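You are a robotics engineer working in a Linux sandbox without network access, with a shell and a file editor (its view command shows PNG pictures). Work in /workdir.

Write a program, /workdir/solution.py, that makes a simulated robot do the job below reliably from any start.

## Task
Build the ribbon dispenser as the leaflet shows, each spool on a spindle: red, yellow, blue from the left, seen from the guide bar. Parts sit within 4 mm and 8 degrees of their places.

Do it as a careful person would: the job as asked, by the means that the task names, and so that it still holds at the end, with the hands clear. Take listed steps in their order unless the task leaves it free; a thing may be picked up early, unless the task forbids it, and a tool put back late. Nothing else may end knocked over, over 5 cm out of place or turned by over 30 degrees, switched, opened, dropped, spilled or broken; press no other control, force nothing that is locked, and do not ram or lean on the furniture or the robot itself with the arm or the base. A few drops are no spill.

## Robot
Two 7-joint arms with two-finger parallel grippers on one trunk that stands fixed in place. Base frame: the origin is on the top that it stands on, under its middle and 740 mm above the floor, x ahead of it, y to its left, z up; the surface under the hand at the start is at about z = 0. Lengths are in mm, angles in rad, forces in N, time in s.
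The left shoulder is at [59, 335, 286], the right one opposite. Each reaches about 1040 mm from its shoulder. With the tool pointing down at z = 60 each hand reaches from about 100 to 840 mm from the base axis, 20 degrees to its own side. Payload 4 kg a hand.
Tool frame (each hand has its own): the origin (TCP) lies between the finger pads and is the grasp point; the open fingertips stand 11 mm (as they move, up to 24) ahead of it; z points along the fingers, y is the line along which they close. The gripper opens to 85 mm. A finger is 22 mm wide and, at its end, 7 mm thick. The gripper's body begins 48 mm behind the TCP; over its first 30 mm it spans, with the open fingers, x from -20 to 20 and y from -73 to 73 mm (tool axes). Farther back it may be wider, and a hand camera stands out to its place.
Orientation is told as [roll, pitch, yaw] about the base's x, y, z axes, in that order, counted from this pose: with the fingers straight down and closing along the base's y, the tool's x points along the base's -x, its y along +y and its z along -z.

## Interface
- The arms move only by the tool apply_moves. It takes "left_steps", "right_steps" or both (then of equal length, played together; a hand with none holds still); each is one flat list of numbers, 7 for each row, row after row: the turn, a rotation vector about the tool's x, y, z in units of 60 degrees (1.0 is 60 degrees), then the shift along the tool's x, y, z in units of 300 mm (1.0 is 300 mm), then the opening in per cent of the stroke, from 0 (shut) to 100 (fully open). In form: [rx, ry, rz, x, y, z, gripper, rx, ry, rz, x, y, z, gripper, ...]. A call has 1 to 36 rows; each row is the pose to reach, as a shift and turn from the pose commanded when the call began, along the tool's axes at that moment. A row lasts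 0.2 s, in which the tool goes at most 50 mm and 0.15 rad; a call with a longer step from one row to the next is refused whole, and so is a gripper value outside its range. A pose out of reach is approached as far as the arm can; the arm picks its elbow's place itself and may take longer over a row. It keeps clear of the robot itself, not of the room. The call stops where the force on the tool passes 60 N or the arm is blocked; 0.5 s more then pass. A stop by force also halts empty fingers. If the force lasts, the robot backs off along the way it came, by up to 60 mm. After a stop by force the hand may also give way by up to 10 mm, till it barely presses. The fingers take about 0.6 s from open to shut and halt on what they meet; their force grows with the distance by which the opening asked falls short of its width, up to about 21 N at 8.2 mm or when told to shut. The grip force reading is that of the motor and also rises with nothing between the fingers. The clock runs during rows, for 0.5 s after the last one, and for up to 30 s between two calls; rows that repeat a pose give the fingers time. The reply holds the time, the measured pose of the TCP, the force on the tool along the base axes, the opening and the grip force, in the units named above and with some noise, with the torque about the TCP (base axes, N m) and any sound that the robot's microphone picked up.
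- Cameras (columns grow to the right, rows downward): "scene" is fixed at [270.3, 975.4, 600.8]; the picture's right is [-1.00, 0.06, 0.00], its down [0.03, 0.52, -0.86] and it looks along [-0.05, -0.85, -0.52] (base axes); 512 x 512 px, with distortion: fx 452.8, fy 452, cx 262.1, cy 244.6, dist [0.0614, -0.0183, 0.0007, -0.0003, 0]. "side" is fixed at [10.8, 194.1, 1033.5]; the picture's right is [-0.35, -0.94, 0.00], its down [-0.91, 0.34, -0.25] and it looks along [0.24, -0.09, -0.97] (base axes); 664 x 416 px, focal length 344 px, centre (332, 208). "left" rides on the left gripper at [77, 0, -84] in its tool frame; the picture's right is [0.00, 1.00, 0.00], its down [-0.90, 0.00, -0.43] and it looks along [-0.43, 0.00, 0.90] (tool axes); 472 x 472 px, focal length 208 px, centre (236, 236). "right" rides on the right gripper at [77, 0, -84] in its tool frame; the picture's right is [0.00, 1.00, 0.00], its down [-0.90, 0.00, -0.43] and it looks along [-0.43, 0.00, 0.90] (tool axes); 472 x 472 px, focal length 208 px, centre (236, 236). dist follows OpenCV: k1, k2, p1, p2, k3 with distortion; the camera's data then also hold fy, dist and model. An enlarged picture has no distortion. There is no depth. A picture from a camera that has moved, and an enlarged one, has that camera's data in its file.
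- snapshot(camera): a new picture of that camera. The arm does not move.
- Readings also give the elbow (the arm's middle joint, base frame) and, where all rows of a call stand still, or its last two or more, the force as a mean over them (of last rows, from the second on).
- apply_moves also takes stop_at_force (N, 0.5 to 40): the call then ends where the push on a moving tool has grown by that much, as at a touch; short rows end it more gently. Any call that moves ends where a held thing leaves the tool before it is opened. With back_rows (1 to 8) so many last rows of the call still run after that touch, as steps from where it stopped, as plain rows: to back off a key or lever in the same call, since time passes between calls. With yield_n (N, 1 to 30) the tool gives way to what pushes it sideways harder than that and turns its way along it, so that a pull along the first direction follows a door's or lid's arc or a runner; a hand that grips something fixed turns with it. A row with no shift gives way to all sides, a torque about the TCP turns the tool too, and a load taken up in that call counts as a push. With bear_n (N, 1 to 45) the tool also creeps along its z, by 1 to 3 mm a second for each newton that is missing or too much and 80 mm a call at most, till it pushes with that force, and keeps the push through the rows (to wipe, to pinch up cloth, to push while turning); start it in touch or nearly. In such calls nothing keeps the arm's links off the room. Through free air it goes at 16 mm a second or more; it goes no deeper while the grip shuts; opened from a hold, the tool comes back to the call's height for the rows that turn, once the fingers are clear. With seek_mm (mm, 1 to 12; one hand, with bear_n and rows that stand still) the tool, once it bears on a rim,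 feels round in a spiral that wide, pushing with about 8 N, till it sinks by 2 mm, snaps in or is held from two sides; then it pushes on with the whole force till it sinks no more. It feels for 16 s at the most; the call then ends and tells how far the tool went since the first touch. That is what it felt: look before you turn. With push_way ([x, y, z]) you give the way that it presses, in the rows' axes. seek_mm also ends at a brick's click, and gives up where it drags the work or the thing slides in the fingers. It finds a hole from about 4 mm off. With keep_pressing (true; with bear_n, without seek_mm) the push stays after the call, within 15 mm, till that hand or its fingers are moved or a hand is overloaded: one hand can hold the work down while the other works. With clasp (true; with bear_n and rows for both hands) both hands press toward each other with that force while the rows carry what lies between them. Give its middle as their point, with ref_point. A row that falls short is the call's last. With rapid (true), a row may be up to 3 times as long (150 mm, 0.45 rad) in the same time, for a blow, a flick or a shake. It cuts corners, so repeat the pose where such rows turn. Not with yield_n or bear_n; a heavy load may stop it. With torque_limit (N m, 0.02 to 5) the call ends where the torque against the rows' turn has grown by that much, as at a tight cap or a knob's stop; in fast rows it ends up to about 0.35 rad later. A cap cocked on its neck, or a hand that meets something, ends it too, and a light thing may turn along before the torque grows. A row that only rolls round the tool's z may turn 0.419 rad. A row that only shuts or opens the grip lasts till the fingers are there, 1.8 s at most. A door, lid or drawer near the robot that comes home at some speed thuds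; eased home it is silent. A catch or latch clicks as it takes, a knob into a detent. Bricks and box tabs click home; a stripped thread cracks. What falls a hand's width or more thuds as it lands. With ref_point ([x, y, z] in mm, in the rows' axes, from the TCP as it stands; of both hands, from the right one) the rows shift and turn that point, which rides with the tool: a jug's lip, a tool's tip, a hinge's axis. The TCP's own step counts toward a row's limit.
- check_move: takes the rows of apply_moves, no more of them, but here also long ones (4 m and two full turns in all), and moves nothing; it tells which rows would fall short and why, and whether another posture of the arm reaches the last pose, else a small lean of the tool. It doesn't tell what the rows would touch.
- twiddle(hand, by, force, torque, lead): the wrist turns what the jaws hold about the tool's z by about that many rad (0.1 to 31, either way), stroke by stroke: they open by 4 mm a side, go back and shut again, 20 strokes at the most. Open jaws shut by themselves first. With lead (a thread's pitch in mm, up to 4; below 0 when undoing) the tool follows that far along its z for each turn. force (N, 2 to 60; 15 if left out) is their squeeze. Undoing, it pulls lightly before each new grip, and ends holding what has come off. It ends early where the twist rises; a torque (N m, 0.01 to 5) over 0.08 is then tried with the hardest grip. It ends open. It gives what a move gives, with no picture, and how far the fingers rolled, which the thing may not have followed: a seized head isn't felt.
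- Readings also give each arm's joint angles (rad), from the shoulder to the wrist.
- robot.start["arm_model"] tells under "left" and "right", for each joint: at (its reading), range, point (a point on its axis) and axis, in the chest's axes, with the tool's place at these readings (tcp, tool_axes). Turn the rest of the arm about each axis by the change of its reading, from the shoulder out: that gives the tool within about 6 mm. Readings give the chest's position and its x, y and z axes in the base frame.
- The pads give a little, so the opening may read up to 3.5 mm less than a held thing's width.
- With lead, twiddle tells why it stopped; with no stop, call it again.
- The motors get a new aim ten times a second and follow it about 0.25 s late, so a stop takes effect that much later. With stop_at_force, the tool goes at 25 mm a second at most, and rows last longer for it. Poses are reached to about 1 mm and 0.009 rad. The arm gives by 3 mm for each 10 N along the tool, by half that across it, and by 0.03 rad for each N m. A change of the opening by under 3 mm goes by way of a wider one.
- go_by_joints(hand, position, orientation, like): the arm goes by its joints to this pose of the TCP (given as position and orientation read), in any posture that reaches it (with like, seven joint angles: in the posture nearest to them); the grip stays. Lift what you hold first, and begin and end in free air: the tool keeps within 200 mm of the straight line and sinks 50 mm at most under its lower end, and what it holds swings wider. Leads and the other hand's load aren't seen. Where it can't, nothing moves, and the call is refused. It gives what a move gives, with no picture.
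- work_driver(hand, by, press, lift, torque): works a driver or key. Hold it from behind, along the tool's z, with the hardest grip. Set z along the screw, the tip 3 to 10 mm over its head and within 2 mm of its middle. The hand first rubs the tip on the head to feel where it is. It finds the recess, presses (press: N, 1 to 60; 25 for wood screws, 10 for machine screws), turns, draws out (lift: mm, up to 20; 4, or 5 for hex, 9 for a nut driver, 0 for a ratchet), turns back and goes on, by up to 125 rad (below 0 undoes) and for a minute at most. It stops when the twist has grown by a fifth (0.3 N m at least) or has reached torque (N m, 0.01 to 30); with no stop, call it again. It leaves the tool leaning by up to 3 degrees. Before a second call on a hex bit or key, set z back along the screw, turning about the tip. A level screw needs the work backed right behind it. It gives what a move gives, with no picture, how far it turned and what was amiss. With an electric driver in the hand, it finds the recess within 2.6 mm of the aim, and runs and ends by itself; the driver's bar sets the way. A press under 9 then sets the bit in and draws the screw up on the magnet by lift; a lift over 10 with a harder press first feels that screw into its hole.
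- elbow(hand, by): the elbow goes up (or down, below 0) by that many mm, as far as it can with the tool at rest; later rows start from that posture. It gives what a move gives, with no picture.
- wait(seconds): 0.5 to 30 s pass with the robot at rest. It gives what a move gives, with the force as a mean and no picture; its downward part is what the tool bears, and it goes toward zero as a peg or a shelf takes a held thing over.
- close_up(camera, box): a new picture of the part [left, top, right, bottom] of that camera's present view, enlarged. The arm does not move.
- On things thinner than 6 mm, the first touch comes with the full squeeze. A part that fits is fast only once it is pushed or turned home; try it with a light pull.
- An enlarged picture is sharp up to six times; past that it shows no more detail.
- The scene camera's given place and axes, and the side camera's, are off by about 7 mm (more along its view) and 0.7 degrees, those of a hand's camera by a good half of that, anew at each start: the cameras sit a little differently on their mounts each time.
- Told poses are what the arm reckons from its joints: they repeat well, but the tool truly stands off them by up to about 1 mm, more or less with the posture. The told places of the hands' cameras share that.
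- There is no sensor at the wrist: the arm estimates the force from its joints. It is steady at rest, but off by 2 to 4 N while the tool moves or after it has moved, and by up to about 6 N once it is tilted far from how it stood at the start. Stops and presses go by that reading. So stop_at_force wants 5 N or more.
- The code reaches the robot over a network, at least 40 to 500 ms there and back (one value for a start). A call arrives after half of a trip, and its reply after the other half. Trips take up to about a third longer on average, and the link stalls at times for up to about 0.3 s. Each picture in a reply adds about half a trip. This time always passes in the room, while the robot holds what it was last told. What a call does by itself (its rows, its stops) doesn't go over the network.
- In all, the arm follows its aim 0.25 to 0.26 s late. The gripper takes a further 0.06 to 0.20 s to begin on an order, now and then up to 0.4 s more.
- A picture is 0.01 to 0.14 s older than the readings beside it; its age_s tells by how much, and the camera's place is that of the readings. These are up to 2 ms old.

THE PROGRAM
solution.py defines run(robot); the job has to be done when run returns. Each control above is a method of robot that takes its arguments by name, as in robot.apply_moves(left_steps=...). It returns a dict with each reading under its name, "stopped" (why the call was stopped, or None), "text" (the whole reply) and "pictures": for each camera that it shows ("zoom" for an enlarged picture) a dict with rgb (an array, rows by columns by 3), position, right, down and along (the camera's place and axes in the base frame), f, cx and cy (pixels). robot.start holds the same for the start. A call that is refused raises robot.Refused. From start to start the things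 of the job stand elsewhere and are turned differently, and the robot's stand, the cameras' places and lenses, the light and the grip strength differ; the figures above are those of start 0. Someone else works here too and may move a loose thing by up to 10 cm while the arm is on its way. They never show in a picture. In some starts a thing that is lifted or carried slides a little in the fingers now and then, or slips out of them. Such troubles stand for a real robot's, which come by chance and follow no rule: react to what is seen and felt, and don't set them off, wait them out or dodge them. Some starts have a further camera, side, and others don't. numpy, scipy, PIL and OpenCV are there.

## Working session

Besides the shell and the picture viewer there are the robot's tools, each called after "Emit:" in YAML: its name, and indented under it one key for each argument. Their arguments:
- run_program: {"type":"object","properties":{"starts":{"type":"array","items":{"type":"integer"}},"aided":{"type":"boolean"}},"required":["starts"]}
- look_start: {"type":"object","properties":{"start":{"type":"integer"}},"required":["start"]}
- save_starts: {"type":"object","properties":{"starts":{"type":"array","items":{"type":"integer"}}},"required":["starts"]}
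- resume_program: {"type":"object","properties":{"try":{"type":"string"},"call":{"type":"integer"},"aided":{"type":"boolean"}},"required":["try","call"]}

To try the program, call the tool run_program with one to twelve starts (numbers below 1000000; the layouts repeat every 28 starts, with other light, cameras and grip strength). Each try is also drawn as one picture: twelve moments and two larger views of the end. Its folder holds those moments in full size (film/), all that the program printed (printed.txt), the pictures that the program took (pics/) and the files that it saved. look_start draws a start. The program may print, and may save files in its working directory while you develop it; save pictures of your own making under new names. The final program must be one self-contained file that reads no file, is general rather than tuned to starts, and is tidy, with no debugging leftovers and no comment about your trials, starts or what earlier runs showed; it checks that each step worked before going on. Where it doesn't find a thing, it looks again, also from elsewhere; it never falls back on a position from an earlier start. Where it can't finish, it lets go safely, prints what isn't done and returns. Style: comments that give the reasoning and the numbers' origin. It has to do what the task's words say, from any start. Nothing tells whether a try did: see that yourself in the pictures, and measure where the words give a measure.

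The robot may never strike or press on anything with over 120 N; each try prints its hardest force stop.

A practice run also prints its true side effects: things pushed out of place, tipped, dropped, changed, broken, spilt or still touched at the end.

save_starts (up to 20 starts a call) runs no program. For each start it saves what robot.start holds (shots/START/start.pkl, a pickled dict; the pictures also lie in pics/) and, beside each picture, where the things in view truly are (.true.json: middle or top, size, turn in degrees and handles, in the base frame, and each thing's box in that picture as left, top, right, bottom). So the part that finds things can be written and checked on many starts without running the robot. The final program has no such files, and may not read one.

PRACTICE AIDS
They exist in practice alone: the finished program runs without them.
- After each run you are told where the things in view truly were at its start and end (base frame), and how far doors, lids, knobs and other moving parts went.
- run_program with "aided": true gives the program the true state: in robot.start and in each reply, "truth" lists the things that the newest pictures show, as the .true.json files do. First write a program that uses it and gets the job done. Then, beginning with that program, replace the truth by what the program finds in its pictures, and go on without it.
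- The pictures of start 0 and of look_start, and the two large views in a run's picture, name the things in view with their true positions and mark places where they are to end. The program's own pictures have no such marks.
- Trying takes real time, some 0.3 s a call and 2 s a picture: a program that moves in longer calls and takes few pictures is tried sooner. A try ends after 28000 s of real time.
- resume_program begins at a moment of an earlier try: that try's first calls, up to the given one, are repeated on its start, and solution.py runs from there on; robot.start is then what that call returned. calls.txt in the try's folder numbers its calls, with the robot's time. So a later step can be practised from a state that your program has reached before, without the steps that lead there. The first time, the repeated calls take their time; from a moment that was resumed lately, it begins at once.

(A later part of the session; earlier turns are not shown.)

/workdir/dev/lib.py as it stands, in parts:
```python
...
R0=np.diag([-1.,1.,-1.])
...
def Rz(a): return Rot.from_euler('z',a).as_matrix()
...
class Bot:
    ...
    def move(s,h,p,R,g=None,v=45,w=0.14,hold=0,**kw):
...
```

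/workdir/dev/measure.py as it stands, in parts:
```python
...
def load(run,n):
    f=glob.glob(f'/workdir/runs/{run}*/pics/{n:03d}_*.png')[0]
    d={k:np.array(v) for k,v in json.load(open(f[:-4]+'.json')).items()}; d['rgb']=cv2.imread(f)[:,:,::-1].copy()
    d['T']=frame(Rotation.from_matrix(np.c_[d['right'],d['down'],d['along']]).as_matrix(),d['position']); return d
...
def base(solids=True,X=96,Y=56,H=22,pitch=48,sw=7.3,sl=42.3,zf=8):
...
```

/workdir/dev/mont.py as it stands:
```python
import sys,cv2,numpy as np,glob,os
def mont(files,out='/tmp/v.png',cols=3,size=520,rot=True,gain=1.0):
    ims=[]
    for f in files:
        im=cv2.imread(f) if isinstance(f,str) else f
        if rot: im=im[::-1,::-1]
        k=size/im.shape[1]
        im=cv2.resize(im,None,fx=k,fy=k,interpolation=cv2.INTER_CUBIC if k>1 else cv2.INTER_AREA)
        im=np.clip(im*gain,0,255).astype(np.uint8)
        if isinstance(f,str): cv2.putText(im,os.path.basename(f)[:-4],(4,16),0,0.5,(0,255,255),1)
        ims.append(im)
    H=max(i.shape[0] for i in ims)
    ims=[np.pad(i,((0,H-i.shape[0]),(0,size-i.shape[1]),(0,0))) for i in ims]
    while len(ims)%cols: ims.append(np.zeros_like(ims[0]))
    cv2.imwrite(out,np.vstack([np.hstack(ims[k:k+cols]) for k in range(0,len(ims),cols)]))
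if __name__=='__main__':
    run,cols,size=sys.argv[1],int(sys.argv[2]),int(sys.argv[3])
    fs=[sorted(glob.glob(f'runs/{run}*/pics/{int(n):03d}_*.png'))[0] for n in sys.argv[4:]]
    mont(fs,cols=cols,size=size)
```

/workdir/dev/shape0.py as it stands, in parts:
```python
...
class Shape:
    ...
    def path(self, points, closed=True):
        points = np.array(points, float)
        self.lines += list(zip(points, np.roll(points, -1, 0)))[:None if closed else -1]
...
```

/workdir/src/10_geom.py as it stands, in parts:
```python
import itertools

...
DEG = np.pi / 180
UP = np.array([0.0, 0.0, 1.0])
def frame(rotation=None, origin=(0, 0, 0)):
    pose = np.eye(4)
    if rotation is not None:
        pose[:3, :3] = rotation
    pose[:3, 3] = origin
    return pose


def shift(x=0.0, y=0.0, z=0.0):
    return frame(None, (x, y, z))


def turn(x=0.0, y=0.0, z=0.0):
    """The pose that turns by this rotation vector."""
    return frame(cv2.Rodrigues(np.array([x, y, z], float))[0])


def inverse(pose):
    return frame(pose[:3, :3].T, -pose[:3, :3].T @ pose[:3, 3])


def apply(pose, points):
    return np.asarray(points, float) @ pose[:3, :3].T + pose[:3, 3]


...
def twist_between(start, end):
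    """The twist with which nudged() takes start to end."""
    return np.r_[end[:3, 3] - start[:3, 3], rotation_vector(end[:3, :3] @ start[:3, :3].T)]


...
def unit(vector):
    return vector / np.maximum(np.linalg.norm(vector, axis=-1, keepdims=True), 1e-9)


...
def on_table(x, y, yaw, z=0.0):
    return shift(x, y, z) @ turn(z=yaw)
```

View /tmp/v.png

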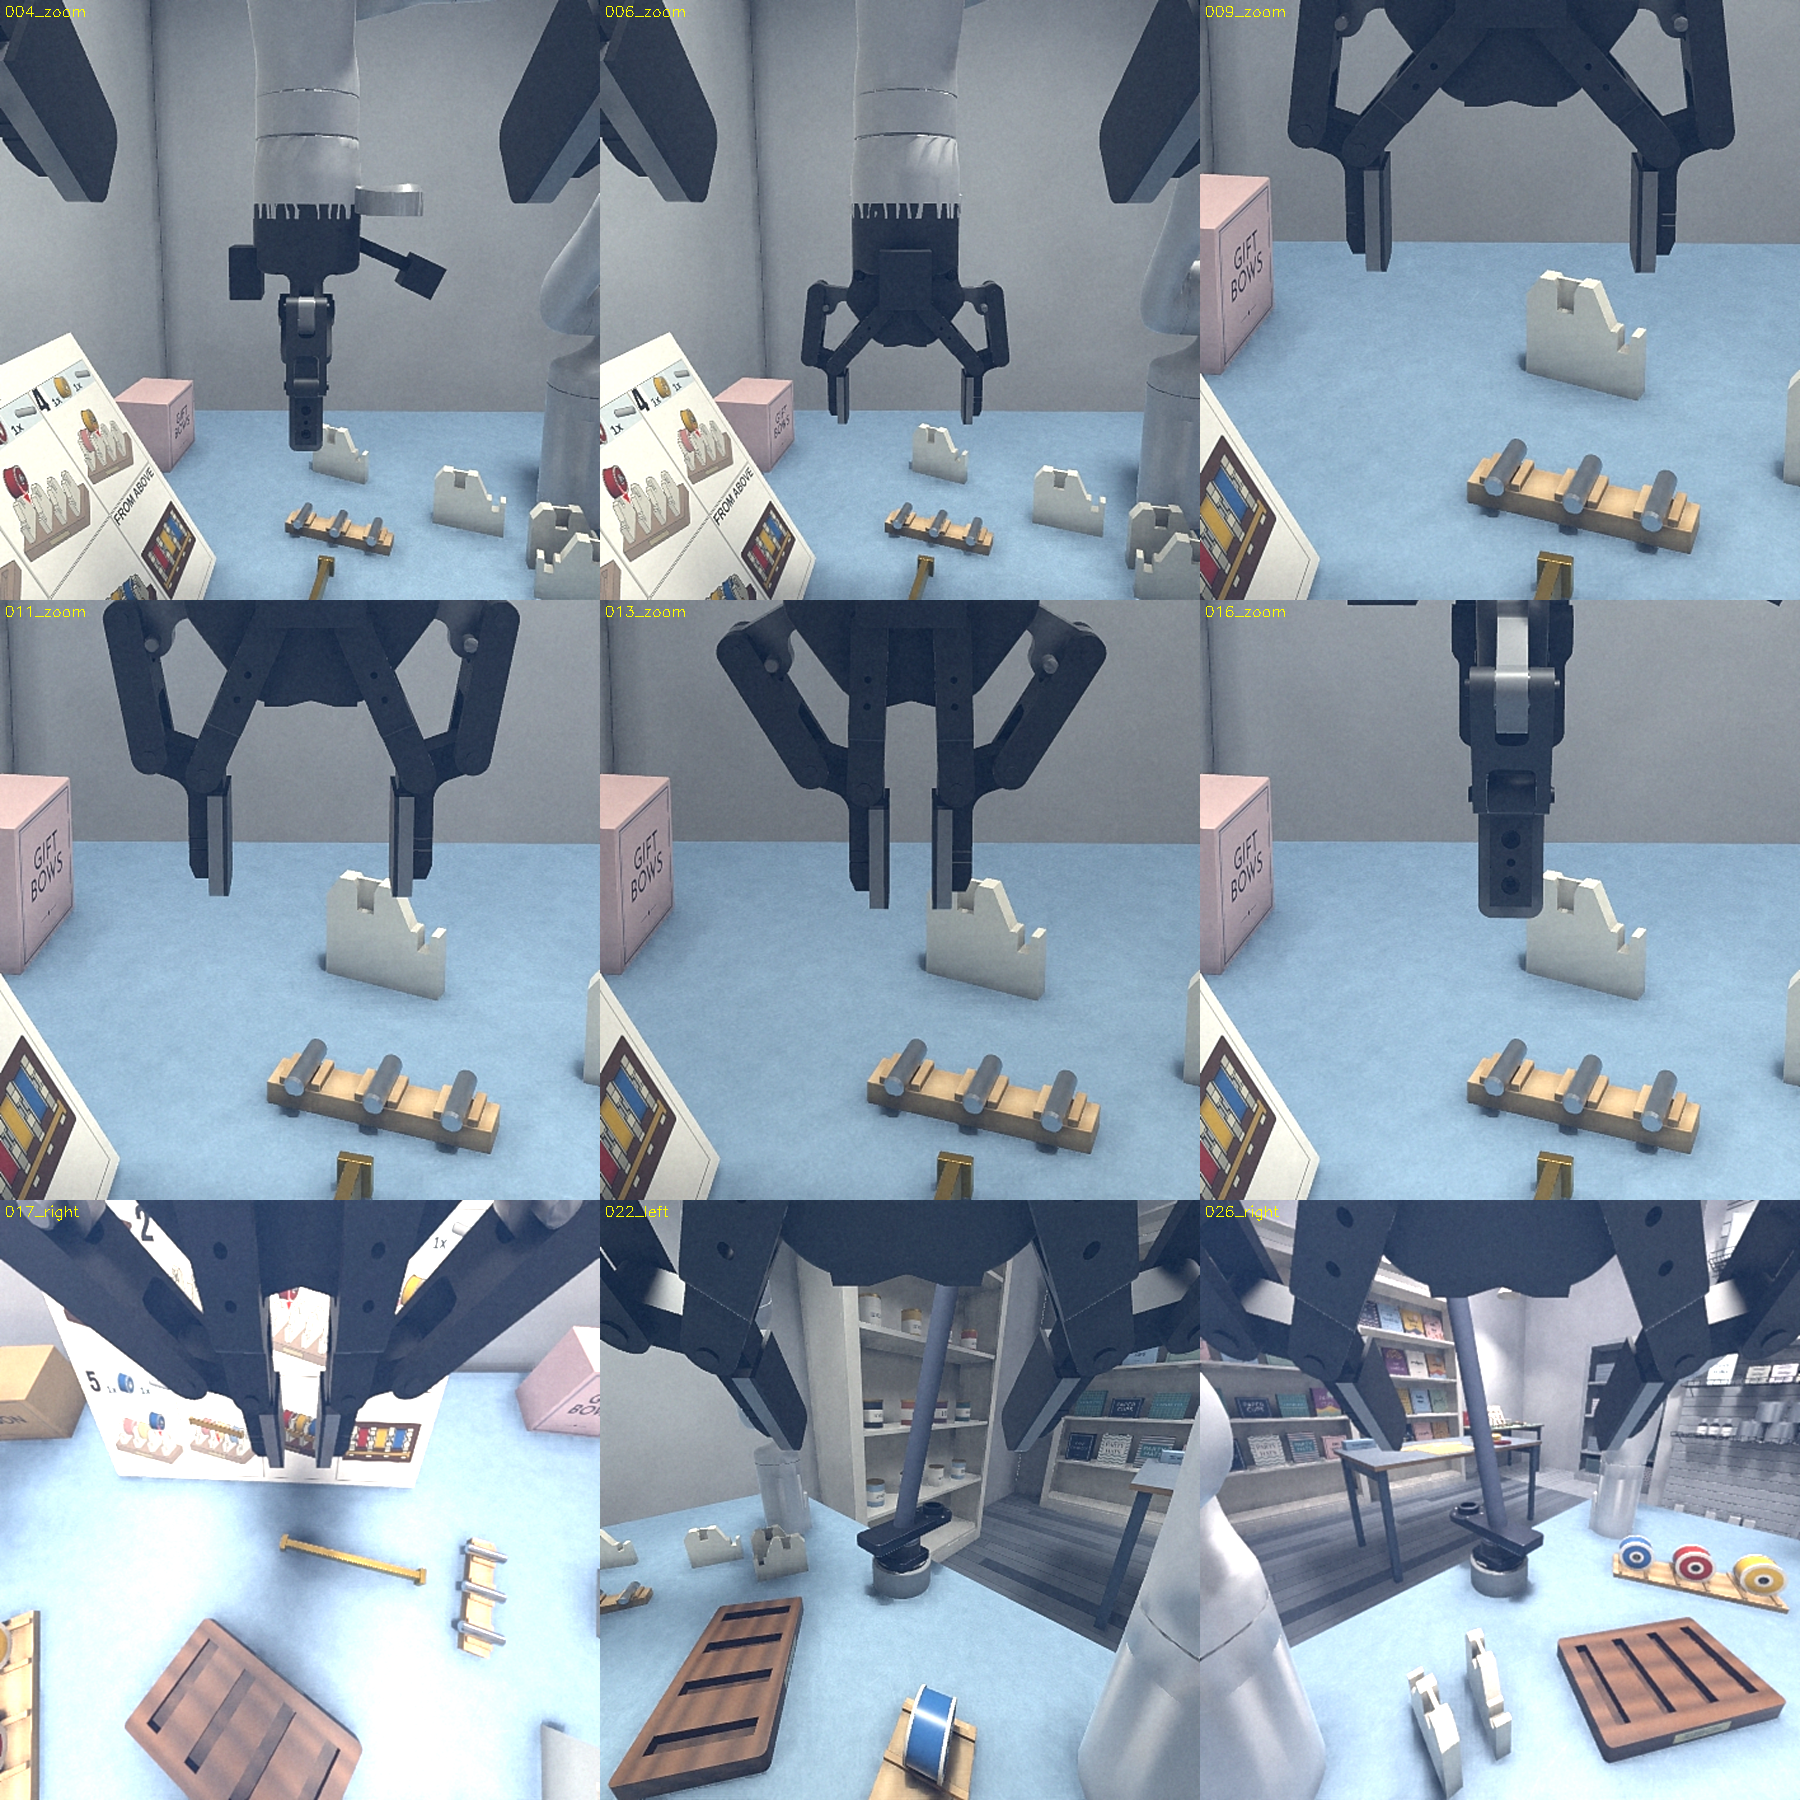

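```bash
cd /workdir; cat dev/lib.py > solution.py; cat >> solution.py <<'E'
import time
def run(robot):
    b=Bot(robot); D=np.radians
    b.move('left',[350,620,380],R0)
    b.move('right',[420,-60,200],R0,g=30,hold=3)
    print(b.rep['text'])
    p0,Ra=b.cmd['right']; log=[]
    t=time.time()
    for yaw in (0,90,180,-90):
      for x in (0,60,120,180,240,300):
        for y in range(-240,421,60):
            R=Rz(D(yaw-(yaw==180)*.1))@R0; rv=list(Rot.from_matrix(Ra.T@R).as_rotvec()/(np.pi/3))
            rows=rv+[0,0,0,30]+rv+list(Ra.T@(np.array([x,y,200])-p0)/300)+[30]+rv+list(Ra.T@(np.array([x,y,50])-p0)/300)+[30]
            try: txt=robot.check_move(right_steps=[float(v) for v in rows])['text']
            except robot.Refused as e: txt='REF '+str(e)
            log.append((yaw,x,y,txt))
    print(time.time()-t)
    pickle.dump(log,open('log.pkl','wb'))
E
```

```text
(no output)
```

Emit:
run_program:
  starts: [7]

```text
start 7: the program ran to its end; ended at 41 s after 290 calls; force stops 0; side effects: none; picture: runs/007_start7/film.png
truly, at the start (base frame, mm): dispenser base middle [254.0, -6.0, 11.0], turned 56.0 degrees; dispenser cheek middle [128.0, -212.0, 37.0], turned -100.0 degrees; dispenser cheek middle [141.0, -160.0, 37.0], turned 69.0 degrees; dispenser cheek middle [215.0, -289.0, 37.0], turned -110.0 degrees; dispenser cheek middle [367.0, -414.0, 37.0], turned -117.0 degrees; spool spindle middle [337.0, -250.0, 20.0], turned 160.0 degrees; red ribbon spool middle [239.0, 228.0, 38.0], turned -157.0 degrees; spool spindle middle [378.0, -265.0, 20.0], turned -19.0 degrees; yellow ribbon spool middle [320.0, 262.0, 38.0], turned -157.0 degrees; spool spindle middle [422.0, -281.0, 20.0], turned 161.0 degrees; blue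 ribbon spool middle [158.0, 194.0, 38.0], turned -157.0 degrees; guide bar middle [417.0, -121.0, 10.0], turned -104.0 degrees; leaflet middle [626.0, -14.0, 133.0], turned -93.0 degrees; spindle rest middle [379.0, -265.0, 10.0], turned -110.0 degrees; bow carton middle [660.0, -480.0, 55.0], turned -98.0 degrees; spool rest middle [237.0, 227.0, 8.0], turned -67.0 degrees
truly, at the end (base frame, mm): dispenser base middle [254.0, -6.0, 11.0], turned 56.0 degrees; dispenser cheek middle [128.0, -212.0, 37.0], turned -100.0 degrees; dispenser cheek middle [141.0, -160.0, 37.0], turned 69.0 degrees; dispenser cheek middle [215.0, -289.0, 37.0], turned -110.0 degrees; dispenser cheek middle [367.0, -414.0, 37.0], turned -117.0 degrees; spool spindle middle [337.0, -250.0, 20.0], turned 160.0 degrees; red ribbon spool middle [239.0, 228.0, 38.0], turned -157.0 degrees; spool spindle middle [378.0, -265.0, 20.0], turned -19.0 degrees; yellow ribbon spool middle [320.0, 262.0, 38.0], turned -157.0 degrees; spool spindle middle [422.0, -281.0, 20.0], turned 161.0 degrees; blue ribbon spool middle [158.0, 194.0, 38.0], turned -157.0 degrees; guide bar middle [417.0, -121.0, 10.0], turned -104.0 degrees; leaflet middle [626.0, -14.0, 133.0], turned -93.0 degrees; spindle rest middle [379.0, -265.0, 10.0], turned -110.0 degrees; spool rest middle [237.0, 227.0, 8.0], turned -67.0 degrees
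time_s: 7.8
left_position: [350.6, 619.0, 380.5]
left_orientation: [0.0, 0.0, 0.0]
left_contact_force: [-0.2, -0.6, -0.8]
left_mean force: [0.14, -0.81, -0.98]
left_ft_torque: [0.01, -0.05, 0.15]
left_width: 85.1
left_grasp_force: 0.0
left_joint angles: [-1.513, 0.866, -1.895, 1.333, 0.899, 1.97, 3.061]
left_elbow: [64.0, 647.0, 563.0]
right_position: [419.9, -60.3, 199.8]
right_orientation: [0.0, -0.001, 0.0]
right_contact_force: [0.2, 0.1, 3.0]
right_mean force: [-0.39, 0.07, 2.52]
right_ft_torque: [0.04, -0.04, -0.07]
right_width: 25.7
right_grasp_force: 0.2
right_joint angles: [1.438, 0.84, 1.47, 1.689, -0.846, 1.417, -2.988]
right_elbow: [113.1, -16.9, 562.0]
right joints allow a turn about the tool's z of: [0.349, -6.283]
chest position: [0.1, 0.1, 285.9]
chest axes: [[1.0, 0.0, 0.0], [0.0, 1.0, 0.0], [0.0, 0.0, 1.0]]
78.1382839679718
```

```bash
cd /workdir; cat > /tmp/a.py <<'E'
import pickle,re,collections
L=pickle.load(open('runs/007_start7/log.pkl','rb'))
C=collections.Counter(re.sub(r'[\d.]+ (mm|rad|degrees)','N',re.sub(r'row [\d, ]+','row',t)) for *_,t in L)
for k,v in C.most_common(14): print(v,k)
for yaw in (0,90,180,-90):
    print('yaw',yaw,' '.join(f'{y:5d}' for y in range(420,-241,-60)))
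    for x in (300,240,180,120,60,0):
        row=[]
        for y in range(420,-241,-60):
            t=[l[3] for l in L if l[:3]==(yaw,x,y)][0]
            c='ok' if 'every' in t else ('B' if 'body' in t else 'J' if 'joint' in t else '?')+('x' if 'no clear' in t or 'no posture' in t else '+')
            row.append(f'{c:>5}')
        print(f'{x:5d} ',' '.join(row))
E
python3 /tmp/a.py
```

```text
79 every row is in reach
51 right hand would fall short: row(row: joint 6, 7 at its end (1 is at the shoulder); short by N and N; another posture of the arm reaches the last pose)
25 right hand would fall short: row(row: the arm would meet the robot's body; short by N and N; another posture of the arm reaches the last pose)
21 right hand would fall short: row(row: joint 6, 7 at its end (1 is at the shoulder); short by N and N; no clear posture reaches the last pose from here)
18 right hand would fall short: row(row: the arm would meet the other arm; short by N and N; no clear posture reaches the last pose from here)
12 right hand would fall short: row(row: the arm would meet the robot's body; short by N and N; no clear posture reaches the last pose from here)
8 right hand would fall short: row(row: joint 4 at its end (1 is at the shoulder); short by N and N; no clear posture reaches the last pose from here; it does with the tool turned by [-0.262, 0.0, 0.0] rad about the base axes)
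7 right hand would fall short: row(row: the arm would meet the robot's body; short by N and N; no clear posture reaches the last pose from here; it does with the tool turned by [-0.524, 0.0, 0.0] rad about the base axes)
7 right hand would fall short: row(row: the arm would meet the robot's body; short by N and N; no clear posture reaches the last pose from here; it does with the tool turned by [-0.262, 0.0, 0.0] rad about the base axes)
7 right hand would fall short: row(row: joint 6, 7 at its end (1 is at the shoulder); short by N and N; no clear posture reaches the last pose from here; it does with the tool turned by [0.0, 0.262, 0.0] rad about the base axes)
5 right hand would fall short: row(row: joint 4 at its end (1 is at the shoulder); short by N and N; another posture of the arm reaches the last pose)
5 right hand would fall short: row(row: joint 6, 7 at its end (1 is at the shoulder); short by N and N; no clear posture reaches the last pose from here; it does with the tool turned by [0.524, 0.0, 0.0] rad about the base axes)
4 right hand would fall short: row(row: joint 4 at its end (1 is at the shoulder); short by N and N; no clear posture reaches the last pose from here; it does with the tool turned by [0.0, -0.262, 0.0] rad about the base axes)
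4 right hand would fall short: row(row: joint 4 at its end (1 is at the shoulder); short by N and N; no clear posture reaches the last pose from here; it does with the tool turned by [0.524, 0.0, 0.0] rad about the base axes)
yaw 0   420   360   300   240   180   120    60     0   -60  -120  -180  -240
  300     Jx    J+    J+    J+    J+    J+    B+    ok    ok    ok    ok    ok
  240     Jx    J+    J+    J+    J+    J+    B+    B+    B+    ok    J+    Jx
  180     Jx    Jx    Jx    J+    J+    B+    B+    B+    B+    ok    Jx    Bx
  120     Jx    Jx    Jx    Jx    B+    B+    B+    B+    B+    Bx    Jx    Bx
   60     Jx    Jx    Jx    Jx    B+    B+    B+    Bx    B+    Bx    Bx    Bx
    0     Jx    Jx    Jx    B+    B+    B+    Bx    Bx    Bx    Bx    Bx    Bx
yaw 90   420   360   300   240   180   120    60     0   -60  -120  -180  -240
  300     Jx    J+    ok    ok    ok    ok    ok    ok    ok    ok    ok    ok
  240     Jx    J+    ok    ok    ok    ok    ok    ok    ok    ok    ok    Jx
  180     Jx    ?x    ?+    ok    ok    ok    ok    ok    ok    ok    Jx    Jx
  120     ?x    ?x    ?x    ?+    ok    ok    ok    ok    ok    Jx    Bx    Bx
   60     ?x    ?x    ?x    ?x    B+    B+    ok    Bx    ok    Jx    Bx    Bx
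    0     ?x    ?x    ?x    B+    B+    B+    Bx    Bx    Bx    Jx    Jx    Bx
yaw 180   420   360   300   240   180   120    60     0   -60  -120  -180  -240
  300     Jx    J+    ok    ok    ok    ok    ok    ok    ok    ok    ok    ok
  240     Jx    J+    ok    ok    ok    ok    ok    ok    ok    ok    ok    Jx
  180     Jx    ok    ok    ok    ok    ok    ok    ok    ok    ok    Jx    Jx
  120     ?x    ?x    ?x    ?x    ok    ok    ok    ok    ok    Jx    Jx    Bx
   60     ?x    ?x    ?x    ?x    ok    ok    ok    Bx    ok    Jx    Jx    Bx
    0     ?x    ?x    ?x    ?x    ok    ok    Bx    Bx    Bx    Jx    Jx    Bx
yaw -90   420   360   300   240   180   120    60     0   -60  -120  -180  -240
  300     Jx    J+    J+    J+    J+    J+    J+    J+    J+    J+    J+    J+
  240     Jx    J+    J+    J+    J+    J+    J+    J+    J+    J+    J+    Jx
  180     Jx    Jx    Jx    J+    J+    J+    J+    J+    J+    J+    Jx    Jx
  120     Jx    Jx    Jx    Jx    J+    J+    J+    J+    J+    Jx    Jx    Jx
   60     Jx    Jx    Jx    Jx    J+    J+    J+    Jx    J+    Jx    Jx    Jx
    0     Jx    Jx    Jx    Jx    J+    J+    Jx    Jx    Jx    Jx    Jx    Jx
```

```bash
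cd /workdir; cat > /tmp/a.py <<'E'
exec(open('src/10_geom.py').read())
import pickle
np.set_printoptions(suppress=True,precision=2,linewidth=150)
for i in (0,5):
  s=pickle.load(open(f'shots/{i}/start.pkl','rb'))
  for h in('left','right'):
    m=s['arm_model'][h]; T=np.eye(4); print(h)
    for a,p,q in zip(m['axis'],m['point'],m['at']):
        print('  ',apply(T,p),T[:3,:3]@a)
        T=T@shift(*p)@turn(*(-q*np.array(a)))@shift(*-np.array(p))
    print('  tcp',apply(T,m['tcp']),(T[:3,:3]@np.array(m['tool_axes']).T).T.tolist().__repr__()[:0],(T[:3,:3]@np.array(m['tool_axes']).T).T.ravel())
E
python3 /tmp/a.py | head -20
cat > /tmp/b.py <<'E'
import sys; sys.path.insert(0,'dev')
from measure import *
# mast and leaflet: points picked in the pictures, triangulated
def ray(v,u):
    d=v['T'][:3,:3]@np.array([(u[0]-v['cx'])/v['f'],(u[1]-v['cy'])/v['f'],1]); return v['T'][:3,3],d
a,b=load('006',22),load('006',26)
M=lambda x,y,x0:(472-(x-x0)*472/600,472-(y-1200)*472/600)
def tri(r1,r2):
    t=np.linalg.lstsq(np.c_[r1[1],-r2[1]],r2[0]-r1[0],rcond=None)[0]; return ((r1[0]+t[0]*r1[1]+r2[0]+t[1]*r2[1])/2).round()
def aty(r): return (r[0]-r[1]*r[0][1]/r[1][1]).round()
for p in [(906,1527),(921,1420),(941,1292),(932,1507),(868,1537),(902,1582),(952,1515)]: print(p,aty(ray(a,M(*p,600))))
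for p in [(1490,1527),(1474,1420),(1458,1300),(1465,1507),(1528,1537),(1499,1578)]: print(p,aty(ray(b,M(*p,1200))))
def leaf(solids=True,W=210,y0=-96,y1=50,H=262,z0=3):
    s=Shape(); s.path([(-W,y0,z0),(W,y0,z0),(W,y1,H),(-W,y1,H)]); return s
v=load('003',2); T=on_table(556,25,-131*DEG); Ti=inverse(T)
for u in [(95,131),(378,132),(379,327),(93,326)]:
    o,d=ray(v,u); o=apply(Ti,o); d=Ti[:3,:3]@d; print(u,(o+d*((np.sign(d[0])*210-o[0])/d[0])).round())
mont([v['rgb'][:,:,::-1].copy()],cols=1,size=944,rot=False)
E
python3 /tmp/b.py
```

```text
left
   [  60.   330.  -128.3] [ 0.  0. -1.]
   [ 60.03 335.39   0.  ] [-0.  1.  0.]
   [ 60.06 341.76 210.41] [0. 0. 1.]
   [ 60.09 335.39 420.8 ] [-0.  1. -0.]
   [ 60.12 328.98 629.12] [ 0. -0.  1.]
   [ 60.12 328.86 735.09] [-0.  1.  0.]
   [ 60.08 328.64 902.59] [0. 0. 1.]
  tcp [  60.06  328.7  1044.59]  [-1. -0.  0.  0. -1.  0.  0.  0.  1.]
right
   [  60.  -330.  -128.3] [0. 0. 1.]
   [  59.99 -335.39    0.  ] [-0.  1.  0.]
   [  59.99 -341.72  210.47] [ 0.  0. -1.]
   [  59.94 -335.42  420.79] [-0.  1. -0.]
   [  59.9  -329.    629.26] [ 0.  0. -1.]
   [  59.96 -328.81  735.22] [-0.  1.  0.]
   [  59.95 -328.64  902.62] [ 0.  0. -1.]
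  tcp [  59.92 -328.63 1044.72]  [-1. -0. -0.  0. -1. -0. -0. -0.  1.]
left
   [  60.   330.  -128.3] [ 0.  0. -1.]
(906, 1527) [-14.   0.  97.]
(921, 1420) [-45.   0. 270.]
(941, 1292) [-81.   0. 442.]
(932, 1507) [-83.   0. 114.]
(868, 1537) [ 68.   0. 108.]
(902, 1582) [ -5.   0. -11.]
(952, 1515) [-152.    0.   77.]
(1490, 1527) [-20.   0.  94.]
(1474, 1420) [-55.   0. 269.]
(1458, 1300) [-83.   0. 433.]
(1465, 1507) [-88.   0. 112.]
(1528, 1537) [ 63.   0. 106.]
(1499, 1578) [2. 0. 2.]
(95, 131) [ 210. -106.   23.]
(378, 132) [-210. -105.   27.]
(379, 327) [-210.   58.  264.]
(93, 326) [210.  55. 263.]
```

View /tmp/v.png

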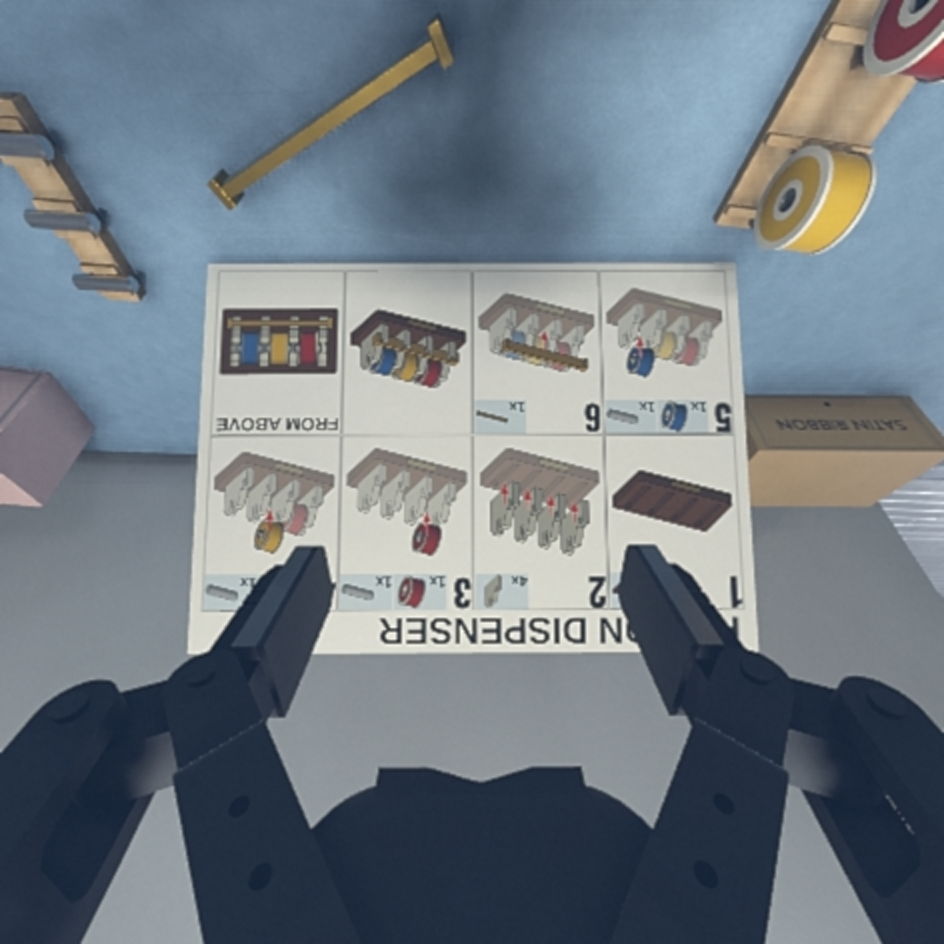

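```bash
cd /workdir; cat > src/20_shapes.py <<'E'

# ----------------------------------------------------------------------------------------------
# The things. Sizes were measured on enlarged pictures of the parts. Every part's x axis runs
# along the dispenser, y from the guide bar to the back and z up, so that in the finished
# dispenser all parts have the axes of the base.
# ----------------------------------------------------------------------------------------------

SLOT_X = (-72.0, -24.0, 24.0, 72.0)     # slots are 14.5 x 84.5 for cheeks of 14 x 84
SLOT_FLOOR, BASE_TOP = 10.0, 22.0
BAY_X = {"red": -48.0, "yellow": 0.0, "blue": 48.0}     # left to right, seen from the bar (-y)
AXLE_Y, AXLE_Z = 12.0, 68.0             # a spindle lying on the floors of the cheeks' pockets
BAR_Y, BAR_Z = -31.0, 52.0              # the bar's middle, on the floors of the front notches
SPOOL_SEATS, SPOOL_SEAT_Z = (-88.0, 0.0, 88.0), 38.0
SPINDLE_SEATS, SPINDLE_SEAT_Z = (-45.0, 0.0, 45.0), 20.0


def box_corners(low, high):
    return np.array(list(itertools.product(*zip(low, high))), float)


class Shape:
    """Convex solids (what hides and collides) and edges (what shows in a picture)."""

    def __init__(self, colour=None):
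        self.colour = colour
        self.solids, self.corners = [], np.zeros((0, 3))
        self.lines, self.rings, self.drums = [], [], []

    def solid(self, corners):
        corners = np.array(corners, float)
        self.solids.append(np.unique(ConvexHull(corners).equations.round(5), axis=0))
        self.corners = np.vstack([self.corners, corners])

    def path(self, points, closed=True):
        points = np.array(points, float)
        self.lines += list(zip(points, np.roll(points, -1, 0)))[:None if closed else -1]

    def block(self, low, high):
        self.solid(box_corners(low, high))

    def box(self, low, high):
        self.block(low, high)
        pairs = itertools.combinations(box_corners(low, high), 2)
        self.lines += [(a, b) for a, b in pairs if (a != b).sum() == 1]

    def slab(self, x0, x1, profile):
        self.solid([(x, y, z) for x in (x0, x1) for y, z in profile])

    def drum(self, radius, x0, x1, outline=True):
        angle = np.arange(20) * np.pi / 10
        self.slab(x0, x1, radius * np.c_[np.cos(angle), np.sin(angle)])
        if outline:
            self.drums.append((radius, x0, x1))

    @functools.cached_property
    def middle(self):
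        return (self.corners.min(0) + self.corners.max(0)) / 2

    @functools.cached_property
    def radius(self):
        return np.linalg.norm(self.corners - self.middle, axis=1).max()

    @functools.cached_property
    def filling(self):
        """Points spread evenly through the inside, its outer skin included."""
        low, high = self.corners.min(0) + 0.3, self.corners.max(0) - 0.3
        step = max(3.0, self.radius / 12)
        axes = [np.linspace(a, b, int((b - a) / step) + 2) for a, b in zip(low, high)]
        points = np.stack(np.meshgrid(*axes), -1).reshape(-1, 3)
        return points[self.distance(points) < 0]

    def distance(self, points):
        """Signed distance; beside a corner it comes out too small, which is the safe side."""
        return np.min([(points @ s[:, :3].T + s[:, 3]).max(-1) for s in self.solids], axis=0)

    def hides(self, points, eye, inset=0.3):
        """Which of the points a solid hides from the eye. The inset spares the shape's own skin."""
        hidden = np.zeros(len(points), bool)
        for planes in self.solids:
            rate = (eye - points) @ planes[:, :3].T
            rate[np.abs(rate) < 1e-9] = 1e-9
            cross = -(points @ planes[:, :3].T + planes[:, 3] + inset) / rate
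            hidden |= np.where(rate < 0, cross, 0).max(1) < np.where(rate > 0, cross, 1).min(1)
        return hidden

    def edge_points(self, eye, step):
        """Points and directions along the edges and, for this eye, the outlines of round parts."""
        lines = list(self.lines)
        for radius, x0, x1 in self.drums:
            toward = np.arctan2(eye[2], eye[1])
            half = np.arccos(min(1.0, radius / (np.hypot(eye[1], eye[2]) + 1e-9)))
            for angle in (toward - half, toward + half):
                y, z = radius * np.cos(angle), radius * np.sin(angle)
                lines.append((np.array([x0, y, z]), np.array([x1, y, z])))
        starts, ends = np.array(lines).transpose(1, 0, 2)
        counts = np.maximum(1, np.linalg.norm(ends - starts, axis=1) / step).astype(int)
        which = np.repeat(np.arange(len(lines)), counts)
        share = np.concatenate([np.arange(1, n + 1) / (n + 1) for n in counts])
        points = [starts[which] + (ends - starts)[which] * share[:, None]]
        along = [unit(ends - starts)[which]]
        for radius, x in self.rings:
            angle = np.linspace(0, 2 * np.pi, max(8, int(2 * np.pi * radius / step)), endpoint=False)
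            points.append(np.c_[0 * angle + x, radius * np.cos(angle), radius * np.sin(angle)])
            along.append(np.c_[0 * angle, -np.sin(angle), np.cos(angle)])
        return np.vstack(points), np.vstack(along)


def base_shape():
    shape = Shape("walnut")
    for z, side in itertools.product((0, BASE_TOP), (-1, 1)):   # the rounded corners are left out
        shape.path([(-89, side * 56, z), (89, side * 56, z)], False)
        shape.path([(side * 96, -49, z), (side * 96, 49, z)], False)
    for x, z in itertools.product(SLOT_X, (SLOT_FLOOR, BASE_TOP)):
        shape.path([(x + a * 7.25, b * 42.25, z) for a, b in ((-1, -1), (1, -1), (1, 1), (-1, 1))])
    shape.block((-96, -56, 0), (96, 56, SLOT_FLOOR))
    shape.block((-96, -56, 0), (96, -42.25, BASE_TOP))
    shape.block((-96, 42.25, 0), (96, 56, BASE_TOP))
    for x0, x1 in zip(np.r_[-96, np.add(SLOT_X, 7.25)], np.r_[np.add(SLOT_X, -7.25), 96]):
        shape.block((x0, -56, 0), (x1, 56, BASE_TOP))
    return shape


def cheek_shape():
    """Origin under the middle of the foot. A 3.2 mm rib parts the two spindle pockets."""
    shape = Shape("white")
    back = [(42, 0), (42, 60), (32, 74)]
    pocket = [(21.4, 74), (18.4, 68), (18.4, 52), (5.6, 52), (5.6, 68), (2.6, 74)]
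    slope = [(-8, 74), (-21, 46)]
    notch = [(-25.1, 46), (-26.6, 43.5), (-26.6, 32), (-35.4, 32), (-35.4, 43.5), (-36.9, 46)]
    front = [(-42, 46), (-42, 0)]
    for y, z in back + slope + notch + front:
        shape.path([(-7, y, z), (7, y, z)], False)
    for side in (-1, 1):
        shape.path([(side * 7, y, z) for y, z in back + pocket + slope + notch + front])
        shape.path([(side * 1.6, y, z) for y, z in pocket])
        for y, z in pocket:
            shape.path([(side * 1.6, y, z), (side * 7, y, z)], False)
    shape.block((-7, -42, 0), (7, 42, 32))
    shape.block((-7, -18, 0), (7, 42, 52))
    shape.block((-1.6, -8, 0), (1.6, 32, 74))
    shape.slab(-7, 7, [(-35.4, 0)] + notch[4:] + front)
    shape.slab(-7, 7, [(-26.6, 0), (0, 0), (0, 46)] + notch[:2])
    shape.slab(-7, 7, [(-21, 0), (5.6, 0)] + pocket[4:] + slope)
    shape.slab(-7, 7, [(18.4, 0)] + back + pocket[:2])
    return shape


def spool_shape(colour):
    shape = Shape(colour)
    shape.drum(26.5, -12.5, 12.5)
    for side in (-1, 1):
        shape.drum(28, side * 12.5, side * 15)
        shape.rings += [(28, side * 12.5), (26.5, side * 12.5)]
        shape.rings += [(radius, side * 15) for radius in (28, 23, 11, 6.75)]
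    return shape


def spindle_shape():
    shape = Shape("steel")
    shape.drum(6, -20, 20)
    shape.drum(4.5, -21.5, 21.5, outline=False)
    shape.rings += [(6, -20), (6, 20), (4.5, -21.5), (4.5, 21.5)]
    return shape


def bar_shape():
    shape = Shape("brass")
    shape.box((-80.4, -3.8, -9.9), (80.4, 3.8, 9.9))
    shape.box((-87, -8.8, -9.9), (-80.4, 8.8, 9.9))
    shape.box((80.4, -8.8, -9.9), (87, 8.8, 9.9))
    return shape


def rest_shape(half_size, seats, rail_y, top):
    """A board with two 5 mm rails across it for each seat; x is along the seated part's axis."""
    shape = Shape("beech")
    x, y, z = half_size
    shape.box((-x, -y, 0), (x, y, z))
    for seat, side in itertools.product(seats, (-1, 1)):
        shape.box((-x, seat + side * rail_y - 2.5, z), (x, seat + side * rail_y + 2.5, top))
    return shape


def leaflet_shape():
    """The leaning board, facing -y, with the wedge that its prop fills."""
    shape = Shape("white")
    shape.path([(-210, -96, 4), (210, -96, 4), (210, 69, 265), (-210, 69, 265)])
    shape.slab(-210, 210, [(-96, 0), (-96, 4), (69, 265), (72, 263), (97, 0)])
    return shape


BASE, CHEEK, SPINDLE, BAR = base_shape(), cheek_shape(), spindle_shape(), bar_shape()
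SPOOLS = {colour: spool_shape(colour) for colour in BAY_X}
SPOOL_REST = rest_shape((35, 120, 10), SPOOL_SEATS, 20.5, 15)
SPINDLE_REST = rest_shape((13, 65, 14), SPINDLE_SEATS, 9.5, 19)
LEAFLET = leaflet_shape()


class Thing:
    def __init__(self, name, shape, pose):
        self.name, self.shape, self.pose = name, shape, pose

    @property
    def middle(self):
        return apply(self.pose, self.shape.middle)

    def distance(self, points):
        return self.shape.distance(apply(inverse(self.pose), points))

    def hides(self, points, eye, inset=0.3):
        back = inverse(self.pose)
        return self.shape.hides(apply(back, points), apply(back, eye), inset)


# ----------------------------------------------------------------------------------------------
# The hand, in its tool frame, measured on pictures taken by the other hand.
# ----------------------------------------------------------------------------------------------

STROKE = 85.0
PAD_HALF_WIDTH = 11.0


def tip_ahead(width):
    """How far the fingertips stand ahead of the TCP: they swing on 57 mm links."""
    return 11.0 + np.sqrt(57.0 ** 2 - (width / 2 - 5.0) ** 2) - np.sqrt(57.0 ** 2 - 37.5 ** 2)


@functools.lru_cache(maxsize=None)
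def hand_shape(width):
    """The fingers at this opening and the palm. The camera and the wrist are balls of the arm."""
    shape = Shape()
    gap, tip = width / 2, tip_ahead(width)
    elbow = 68.5 + 5.5 * np.sin(width / STROKE * 2.2)       # the outer link's upper joint
    for side in (-1, 1):
        def link(half, profile):
            shape.slab(-half, half, [(side * y, z) for y, z in profile])
        link(PAD_HALF_WIDTH, itertools.product((gap, gap + 7), (tip, tip - 38)))
        link(8, [(gap + 7, tip - 6), (gap + 12, tip - 6), (gap + 14, tip - 11),
                 (gap + 14, tip - 40), (gap + 7, tip - 40)])
        link(15, [(gap + 1, tip - 38), (gap + 14, tip - 37), (gap + 28, tip - 41),
                  (gap + 36, tip - 46), (gap + 30, tip - 57), (gap + 1, tip - 50)])
        link(15, [(gap + 36, tip - 46), (gap + 22, tip - 54), (elbow - 14, -88),
                  (elbow, -80), (elbow, -66)])
        link(19.5, [(gap + 1, tip - 52), (gap + 14, tip - 52), (19, -88), (6, -82)])
    shape.slab(-19.5, 19.5, [(-18, -48), (18, -48), (40, -72), (40, -100), (-40, -100), (-40, -72)])
    return shape


@functools.lru_cache(maxsize=None)
def hand_points(width):
    """Points on the hand: close together on the fingers' ends, sparse farther back."""
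    gap, tip = width / 2, tip_ahead(width)
    points = [hand_shape(width).corners, hand_shape(width).filling]
    for side in (-1, 1):
        for half, y0, y1, lowest in ((PAD_HALF_WIDTH, 0, 7, 0), (8, 7, 14, 9)):
            grid = np.meshgrid(np.linspace(-half, half, 6), side * (gap + np.linspace(y0, y1, 3)),
                               tip - np.linspace(lowest, 38, 10))
            points.append(np.stack(grid, -1).reshape(-1, 3))
    return np.vstack(points)

E
sed -i 's/^import itertools/import functools\nimport itertools/' src/10_geom.py
cat > src/40_arm.py <<'E'

# ----------------------------------------------------------------------------------------------
# Arms: kinematics from robot.start["arm_model"], and balls round the links for collisions.
# ----------------------------------------------------------------------------------------------

TOOL_DOWN = frame(np.diag([-1.0, 1.0, -1.0]))       # the orientation that reads [0, 0, 0]
SWIVELS = np.array([0, 15, -15, 30, -30, 50, -50]) * DEG    # of the elbow, from straight up


def balls_along(start, end, radius):
    count = int(np.linalg.norm(np.subtract(end, start)) / radius) + 2
    return np.c_[np.linspace(start, end, count), np.full(count, radius)]


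# The mast between the arms: foot, bracket and the pole that leans back.
MAST = np.vstack([balls_along((0, 0, 10), (0, 0, 60), 44), balls_along((-100, 0, 98), (46, 0, 98), 28),
                  balls_along((-17, 0, 95), (-190, 0, 1000), 23)])
# In the tool frame: the hand camera, the box opposite it, the wrist's own sensor, the knuckles.
HAND_BALLS = np.vstack([[(84, 0, -95, 22), (58, 0, -108, 12), (-43, 0, -90, 22), (-43, 0, -106, 22)],
                        balls_along((66, -30, -150), (66, 30, -150), 23),
                        balls_along((0, -54, -74), (0, 54, -74), 22),
                        balls_along((0, -34, -36), (0, 34, -36), 20),
                        balls_along((0, 0, -120), (0, 0, -270), 41)])


def about(axis, angles):
    """Rotation matrices about one axis, or one axis for each angle."""
    return Rotation.from_rotvec(np.asarray(angles)[:, None] * axis).as_matrix()


def zyz_angles(rotations):
    """Angles about z, y, z; of the two solutions, the one with the smaller first angle."""
    first = np.arctan2(rotations[:, 1, 2], rotations[:, 0, 2])
    second = np.arccos(np.clip(rotations[:, 2, 2], -1, 1))
    third = np.arctan2(rotations[:, 2, 1], -rotations[:, 2, 0])
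    flip = np.abs(first) > np.pi / 2
    return wrapped(first + flip * np.pi), np.where(flip, -second, second), wrapped(third + flip * np.pi)


def wrapped(angle):
    return (angle + np.pi) % (2 * np.pi) - np.pi


class Arm:
    """With all joints at zero the arm stands upright, its joints about z, y, z, y, z, y, z."""

    def __init__(self, model, chest):
        undo, self.points, self.axes = chest, [], []
        for axis, point, angle in zip(model["axis"], model["point"], model["at"]):
            axis, point = unit(np.array(axis, float)), np.array(point, float)
            self.points.append(apply(undo, point))
            self.axes.append(undo[:3, :3] @ axis)
            undo = undo @ shift(*point) @ turn(*(-angle * axis)) @ shift(*-point)
        tool_axes = Rotation.from_matrix(np.array(model["tool_axes"]).T).as_matrix()
        self.home = undo @ frame(tool_axes, model["tcp"])
        self.low, self.high = np.array(model["range"]).T
        self.signs = np.sign([axis[2 - k % 2] for k, axis in enumerate(self.axes)])
        x, y = self.points[0][:2]
        self.shoulder, elbow, wrist = (np.array([x, y, self.points[k][2]]) for k in (1, 3, 5))
        self.upper, self.fore = elbow[2] - self.shoulder[2], wrist[2] - elbow[2]
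        self.hand = self.home[2, 3] - wrist[2]
        side = np.array([0, 20.0, 0])
        groups = [(1, balls_along((x, y, 30), self.shoulder - 60 * UP, 47)),
                  (1, balls_along(self.shoulder - side, self.shoulder + side, 50)),
                  (3, balls_along(self.shoulder + 70 * UP, elbow - 70 * UP, 50)),
                  (4, balls_along(elbow - side, elbow + side, 51)),
                  (5, balls_along(elbow + 70 * UP, wrist - 55 * UP, 44)),
                  (6, balls_along(wrist - 0.7 * side, wrist + 0.7 * side, 41)),
                  (7, np.c_[apply(self.home, HAND_BALLS[:, :3]), HAND_BALLS[:, 3]])]
        self.link_of = np.concatenate([np.full(len(balls), link) for link, balls in groups])
        balls = np.vstack([balls for _, balls in groups])
        self.centres, self.radii = balls[:, :3], balls[:, 3]

    def links(self, postures):
        """For each posture, how the fixed foot and the seven links have moved from zero."""
        moved = [np.tile(np.eye(4), (len(postures), 1, 1))]
        for axis, point, angles in zip(self.axes, self.points, np.transpose(postures)):
            joint = moved[0].copy()
            joint[:, :3, :3] = about(axis, angles)
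            joint[:, :3, 3] = point - joint[:, :3, :3] @ point
            moved.append(moved[-1] @ joint)
        return np.stack(moved, 1)

    def tools(self, postures):
        return self.links(postures)[:, 7] @ self.home

    def balls(self, postures):
        moved = self.links(postures)[:, self.link_of]
        return np.einsum("pbij,bj->pbi", moved[..., :3, :3], self.centres) + moved[..., :3, 3]

    def solve(self, poses, swivels):
        """Postures for the poses, and their least room to a joint's end (below 0: out of reach).

        The closed form takes the joint axes to meet. They miss by some mm, so the wrist's aim is
        corrected by what the first answer falls short.
        """
        y_axis = np.array([0.0, 1.0, 0.0])
        aim = poses[:, :3, 3] - self.hand * poses[:, :3, 2] - self.shoulder
        for _ in range(2):
            span = np.linalg.norm(aim, axis=1)
            cosine = (span ** 2 - self.upper ** 2 - self.fore ** 2) / (2 * self.upper * self.fore)
            bend = np.arccos(np.clip(cosine, -1, 1))
            lift = np.arccos(aim[:, 2] / span) - np.arctan2(self.fore * np.sin(bend),
                                                            self.upper + self.fore * np.cos(bend))
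            azimuth = np.arctan2(aim[:, 1], aim[:, 0])
            facing = about(UP, azimuth)
            upper = about(unit(aim), swivels) @ facing @ about(y_axis, lift)
            first, second, third = zyz_angles(facing.transpose(0, 2, 1) @ upper)
            rest = (upper @ about(y_axis, bend)).transpose(0, 2, 1) @ poses[:, :3, :3] @ self.home[:3, :3].T
            postures = np.c_[wrapped(azimuth + first), second, third, bend,
                             np.transpose(zyz_angles(rest))] * self.signs
            aim = aim + poses[:, :3, 3] - self.tools(postures)[:, :3, 3]
        room = np.minimum(postures - self.low, self.high - postures)
        room[:, 3] = np.minimum(room[:, 3] * 3, bend - 0.3)     # a nearly straight arm tracks badly
        room[:, 6] -= 0.25      # near its end the robot spares this joint by swinging the elbow
        return postures, room.min(1)

E
cat > dev/build.py <<'E'
import glob,sys
src=''.join(open(f).read() for f in sorted(glob.glob('/workdir/src/*.py')))
if len(sys.argv)>1:
    src+='\n'+open('/workdir/dev/recorder.py').read()
    if sys.argv[1]!='-': src+='\n'+open(sys.argv[1]).read()
    src+='\n_run=run\ndef run(robot):\n    _recorded(_run,robot)\n'
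open('/workdir/solution.py','w').write(src)
E
cat > dev/recorder.py <<'E'
import pickle as _pickle, time as _time, traceback as _tb
class _Rec:
    def __init__(s,robot): s._r=robot; s.start=robot.start; s.Refused=robot.Refused; s.log=[('start',{},robot.start)]
    def __getattr__(s,name):
        def call(**kw):
            try: rep=getattr(s._r,name)(**kw)
            except s._r.Refused as e:
                s.log.append((name,kw,{'refused':str(e)})); raise
            s.log.append((name,kw,rep)); return rep
        return call
_REC=[None]
def _recorded(f,robot):
    r=_Rec(robot); _REC[0]=r; t=_time.time()
    try: f(r)
    finally:
        _pickle.dump(r.log,open('log.pkl','wb')); print('real s',round(_time.time()-t),'cpu',round(_time.process_time()))
E
cat > /tmp/t.py <<'E'
def tool_of(rep,h): return frame(Rotation.from_euler('xyz',rep[h+'_orientation']).as_matrix(),rep[h+'_position'])@TOOL_DOWN
def run(robot):
    np.set_printoptions(suppress=True,precision=2,linewidth=150)
    s=robot.start; chest=frame(np.array(s['chest axes']).T,s['chest position'])
    arms={h:Arm(s['arm_model'][h],chest) for h in('left','right')}
    def go(h,T,sw=0):
        q,room=arms[h].solve(T[None],np.array([sw*DEG]))
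        o=Rotation.from_matrix((T@TOOL_DOWN)[:3,:3]).as_euler('xyz')
        try: r=robot.go_by_joints(hand=h,position=T[:3,3].tolist(),orientation=o.tolist(),like=q[0].tolist())
        except robot.Refused as e: print('REF',e); return
        tw=twist_between(T,tool_of(r,h))
        print(h,T[:3,3],r['time_s'],r['stopped'],room,q[0],np.array(r[h+'_joint angles'])-q[0],tw[:3],tw[3:]*1000,[k for k in r if not k.startswith(('left_','right_','chest'))][3:])
        return r
    def rows(h,d,n):
        r=robot.apply_moves(**{h+'_steps':[float(v) for i in range(n) for v in [0,0,0,*(np.array(d)*(i+1)/n/300),100]]}); print('   rows',np.array(r[h+'_joint angles']),r[h+'_position'],r['time_s'])
    P=lambda x,y,z,yaw:on_table(x,y,yaw*DEG,z)@TOOL_DOWN
    go('left',P(380,330,330,120))
    go('left',P(60,630,330,-90))
    go('right',P(400,-50,200,180)); rows('right',(0,0,80),3); rows('right',(0,0,-80),3)
    go('right',P(400,-50,200,90)); rows('right',(0,0,80),3); rows('right',(0,0,-80),3)
    go('right',P(400,-50,200,70),30); rows('right',(0,0,80),3); rows('right',(0,0,-80),3)
    go('right',P(130,120,200,-60)); rows('right',(0,0,80),3); rows('right',(0,0,-80),3)
    go('right',P(400,-400,200,-60))
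    go('right',P(400,-400,200,40))
    r=go('right',P(250,0,200,180)@turn(y=.4),-30); print(r['text'])
    go('right',P(250,0,190,180)@turn(y=.4),-30)
    go('right',P(251,0,190,180)@turn(y=.4),-30)
    go('right',P(251,0,190,180)@turn(y=.4),0)
E
python3 dev/build.py /tmp/t.py; python3 -c "
exec(open('solution.py').read())
print([tip_ahead(w) for w in (85,56,14,0)], len(hand_points(14)), len(CHEEK.filling))"
```

```text
[np.float64(11.0), np.float64(20.226355177858636), np.float64(25.0376374107419), np.float64(24.853014202551)] 1946 1016
```

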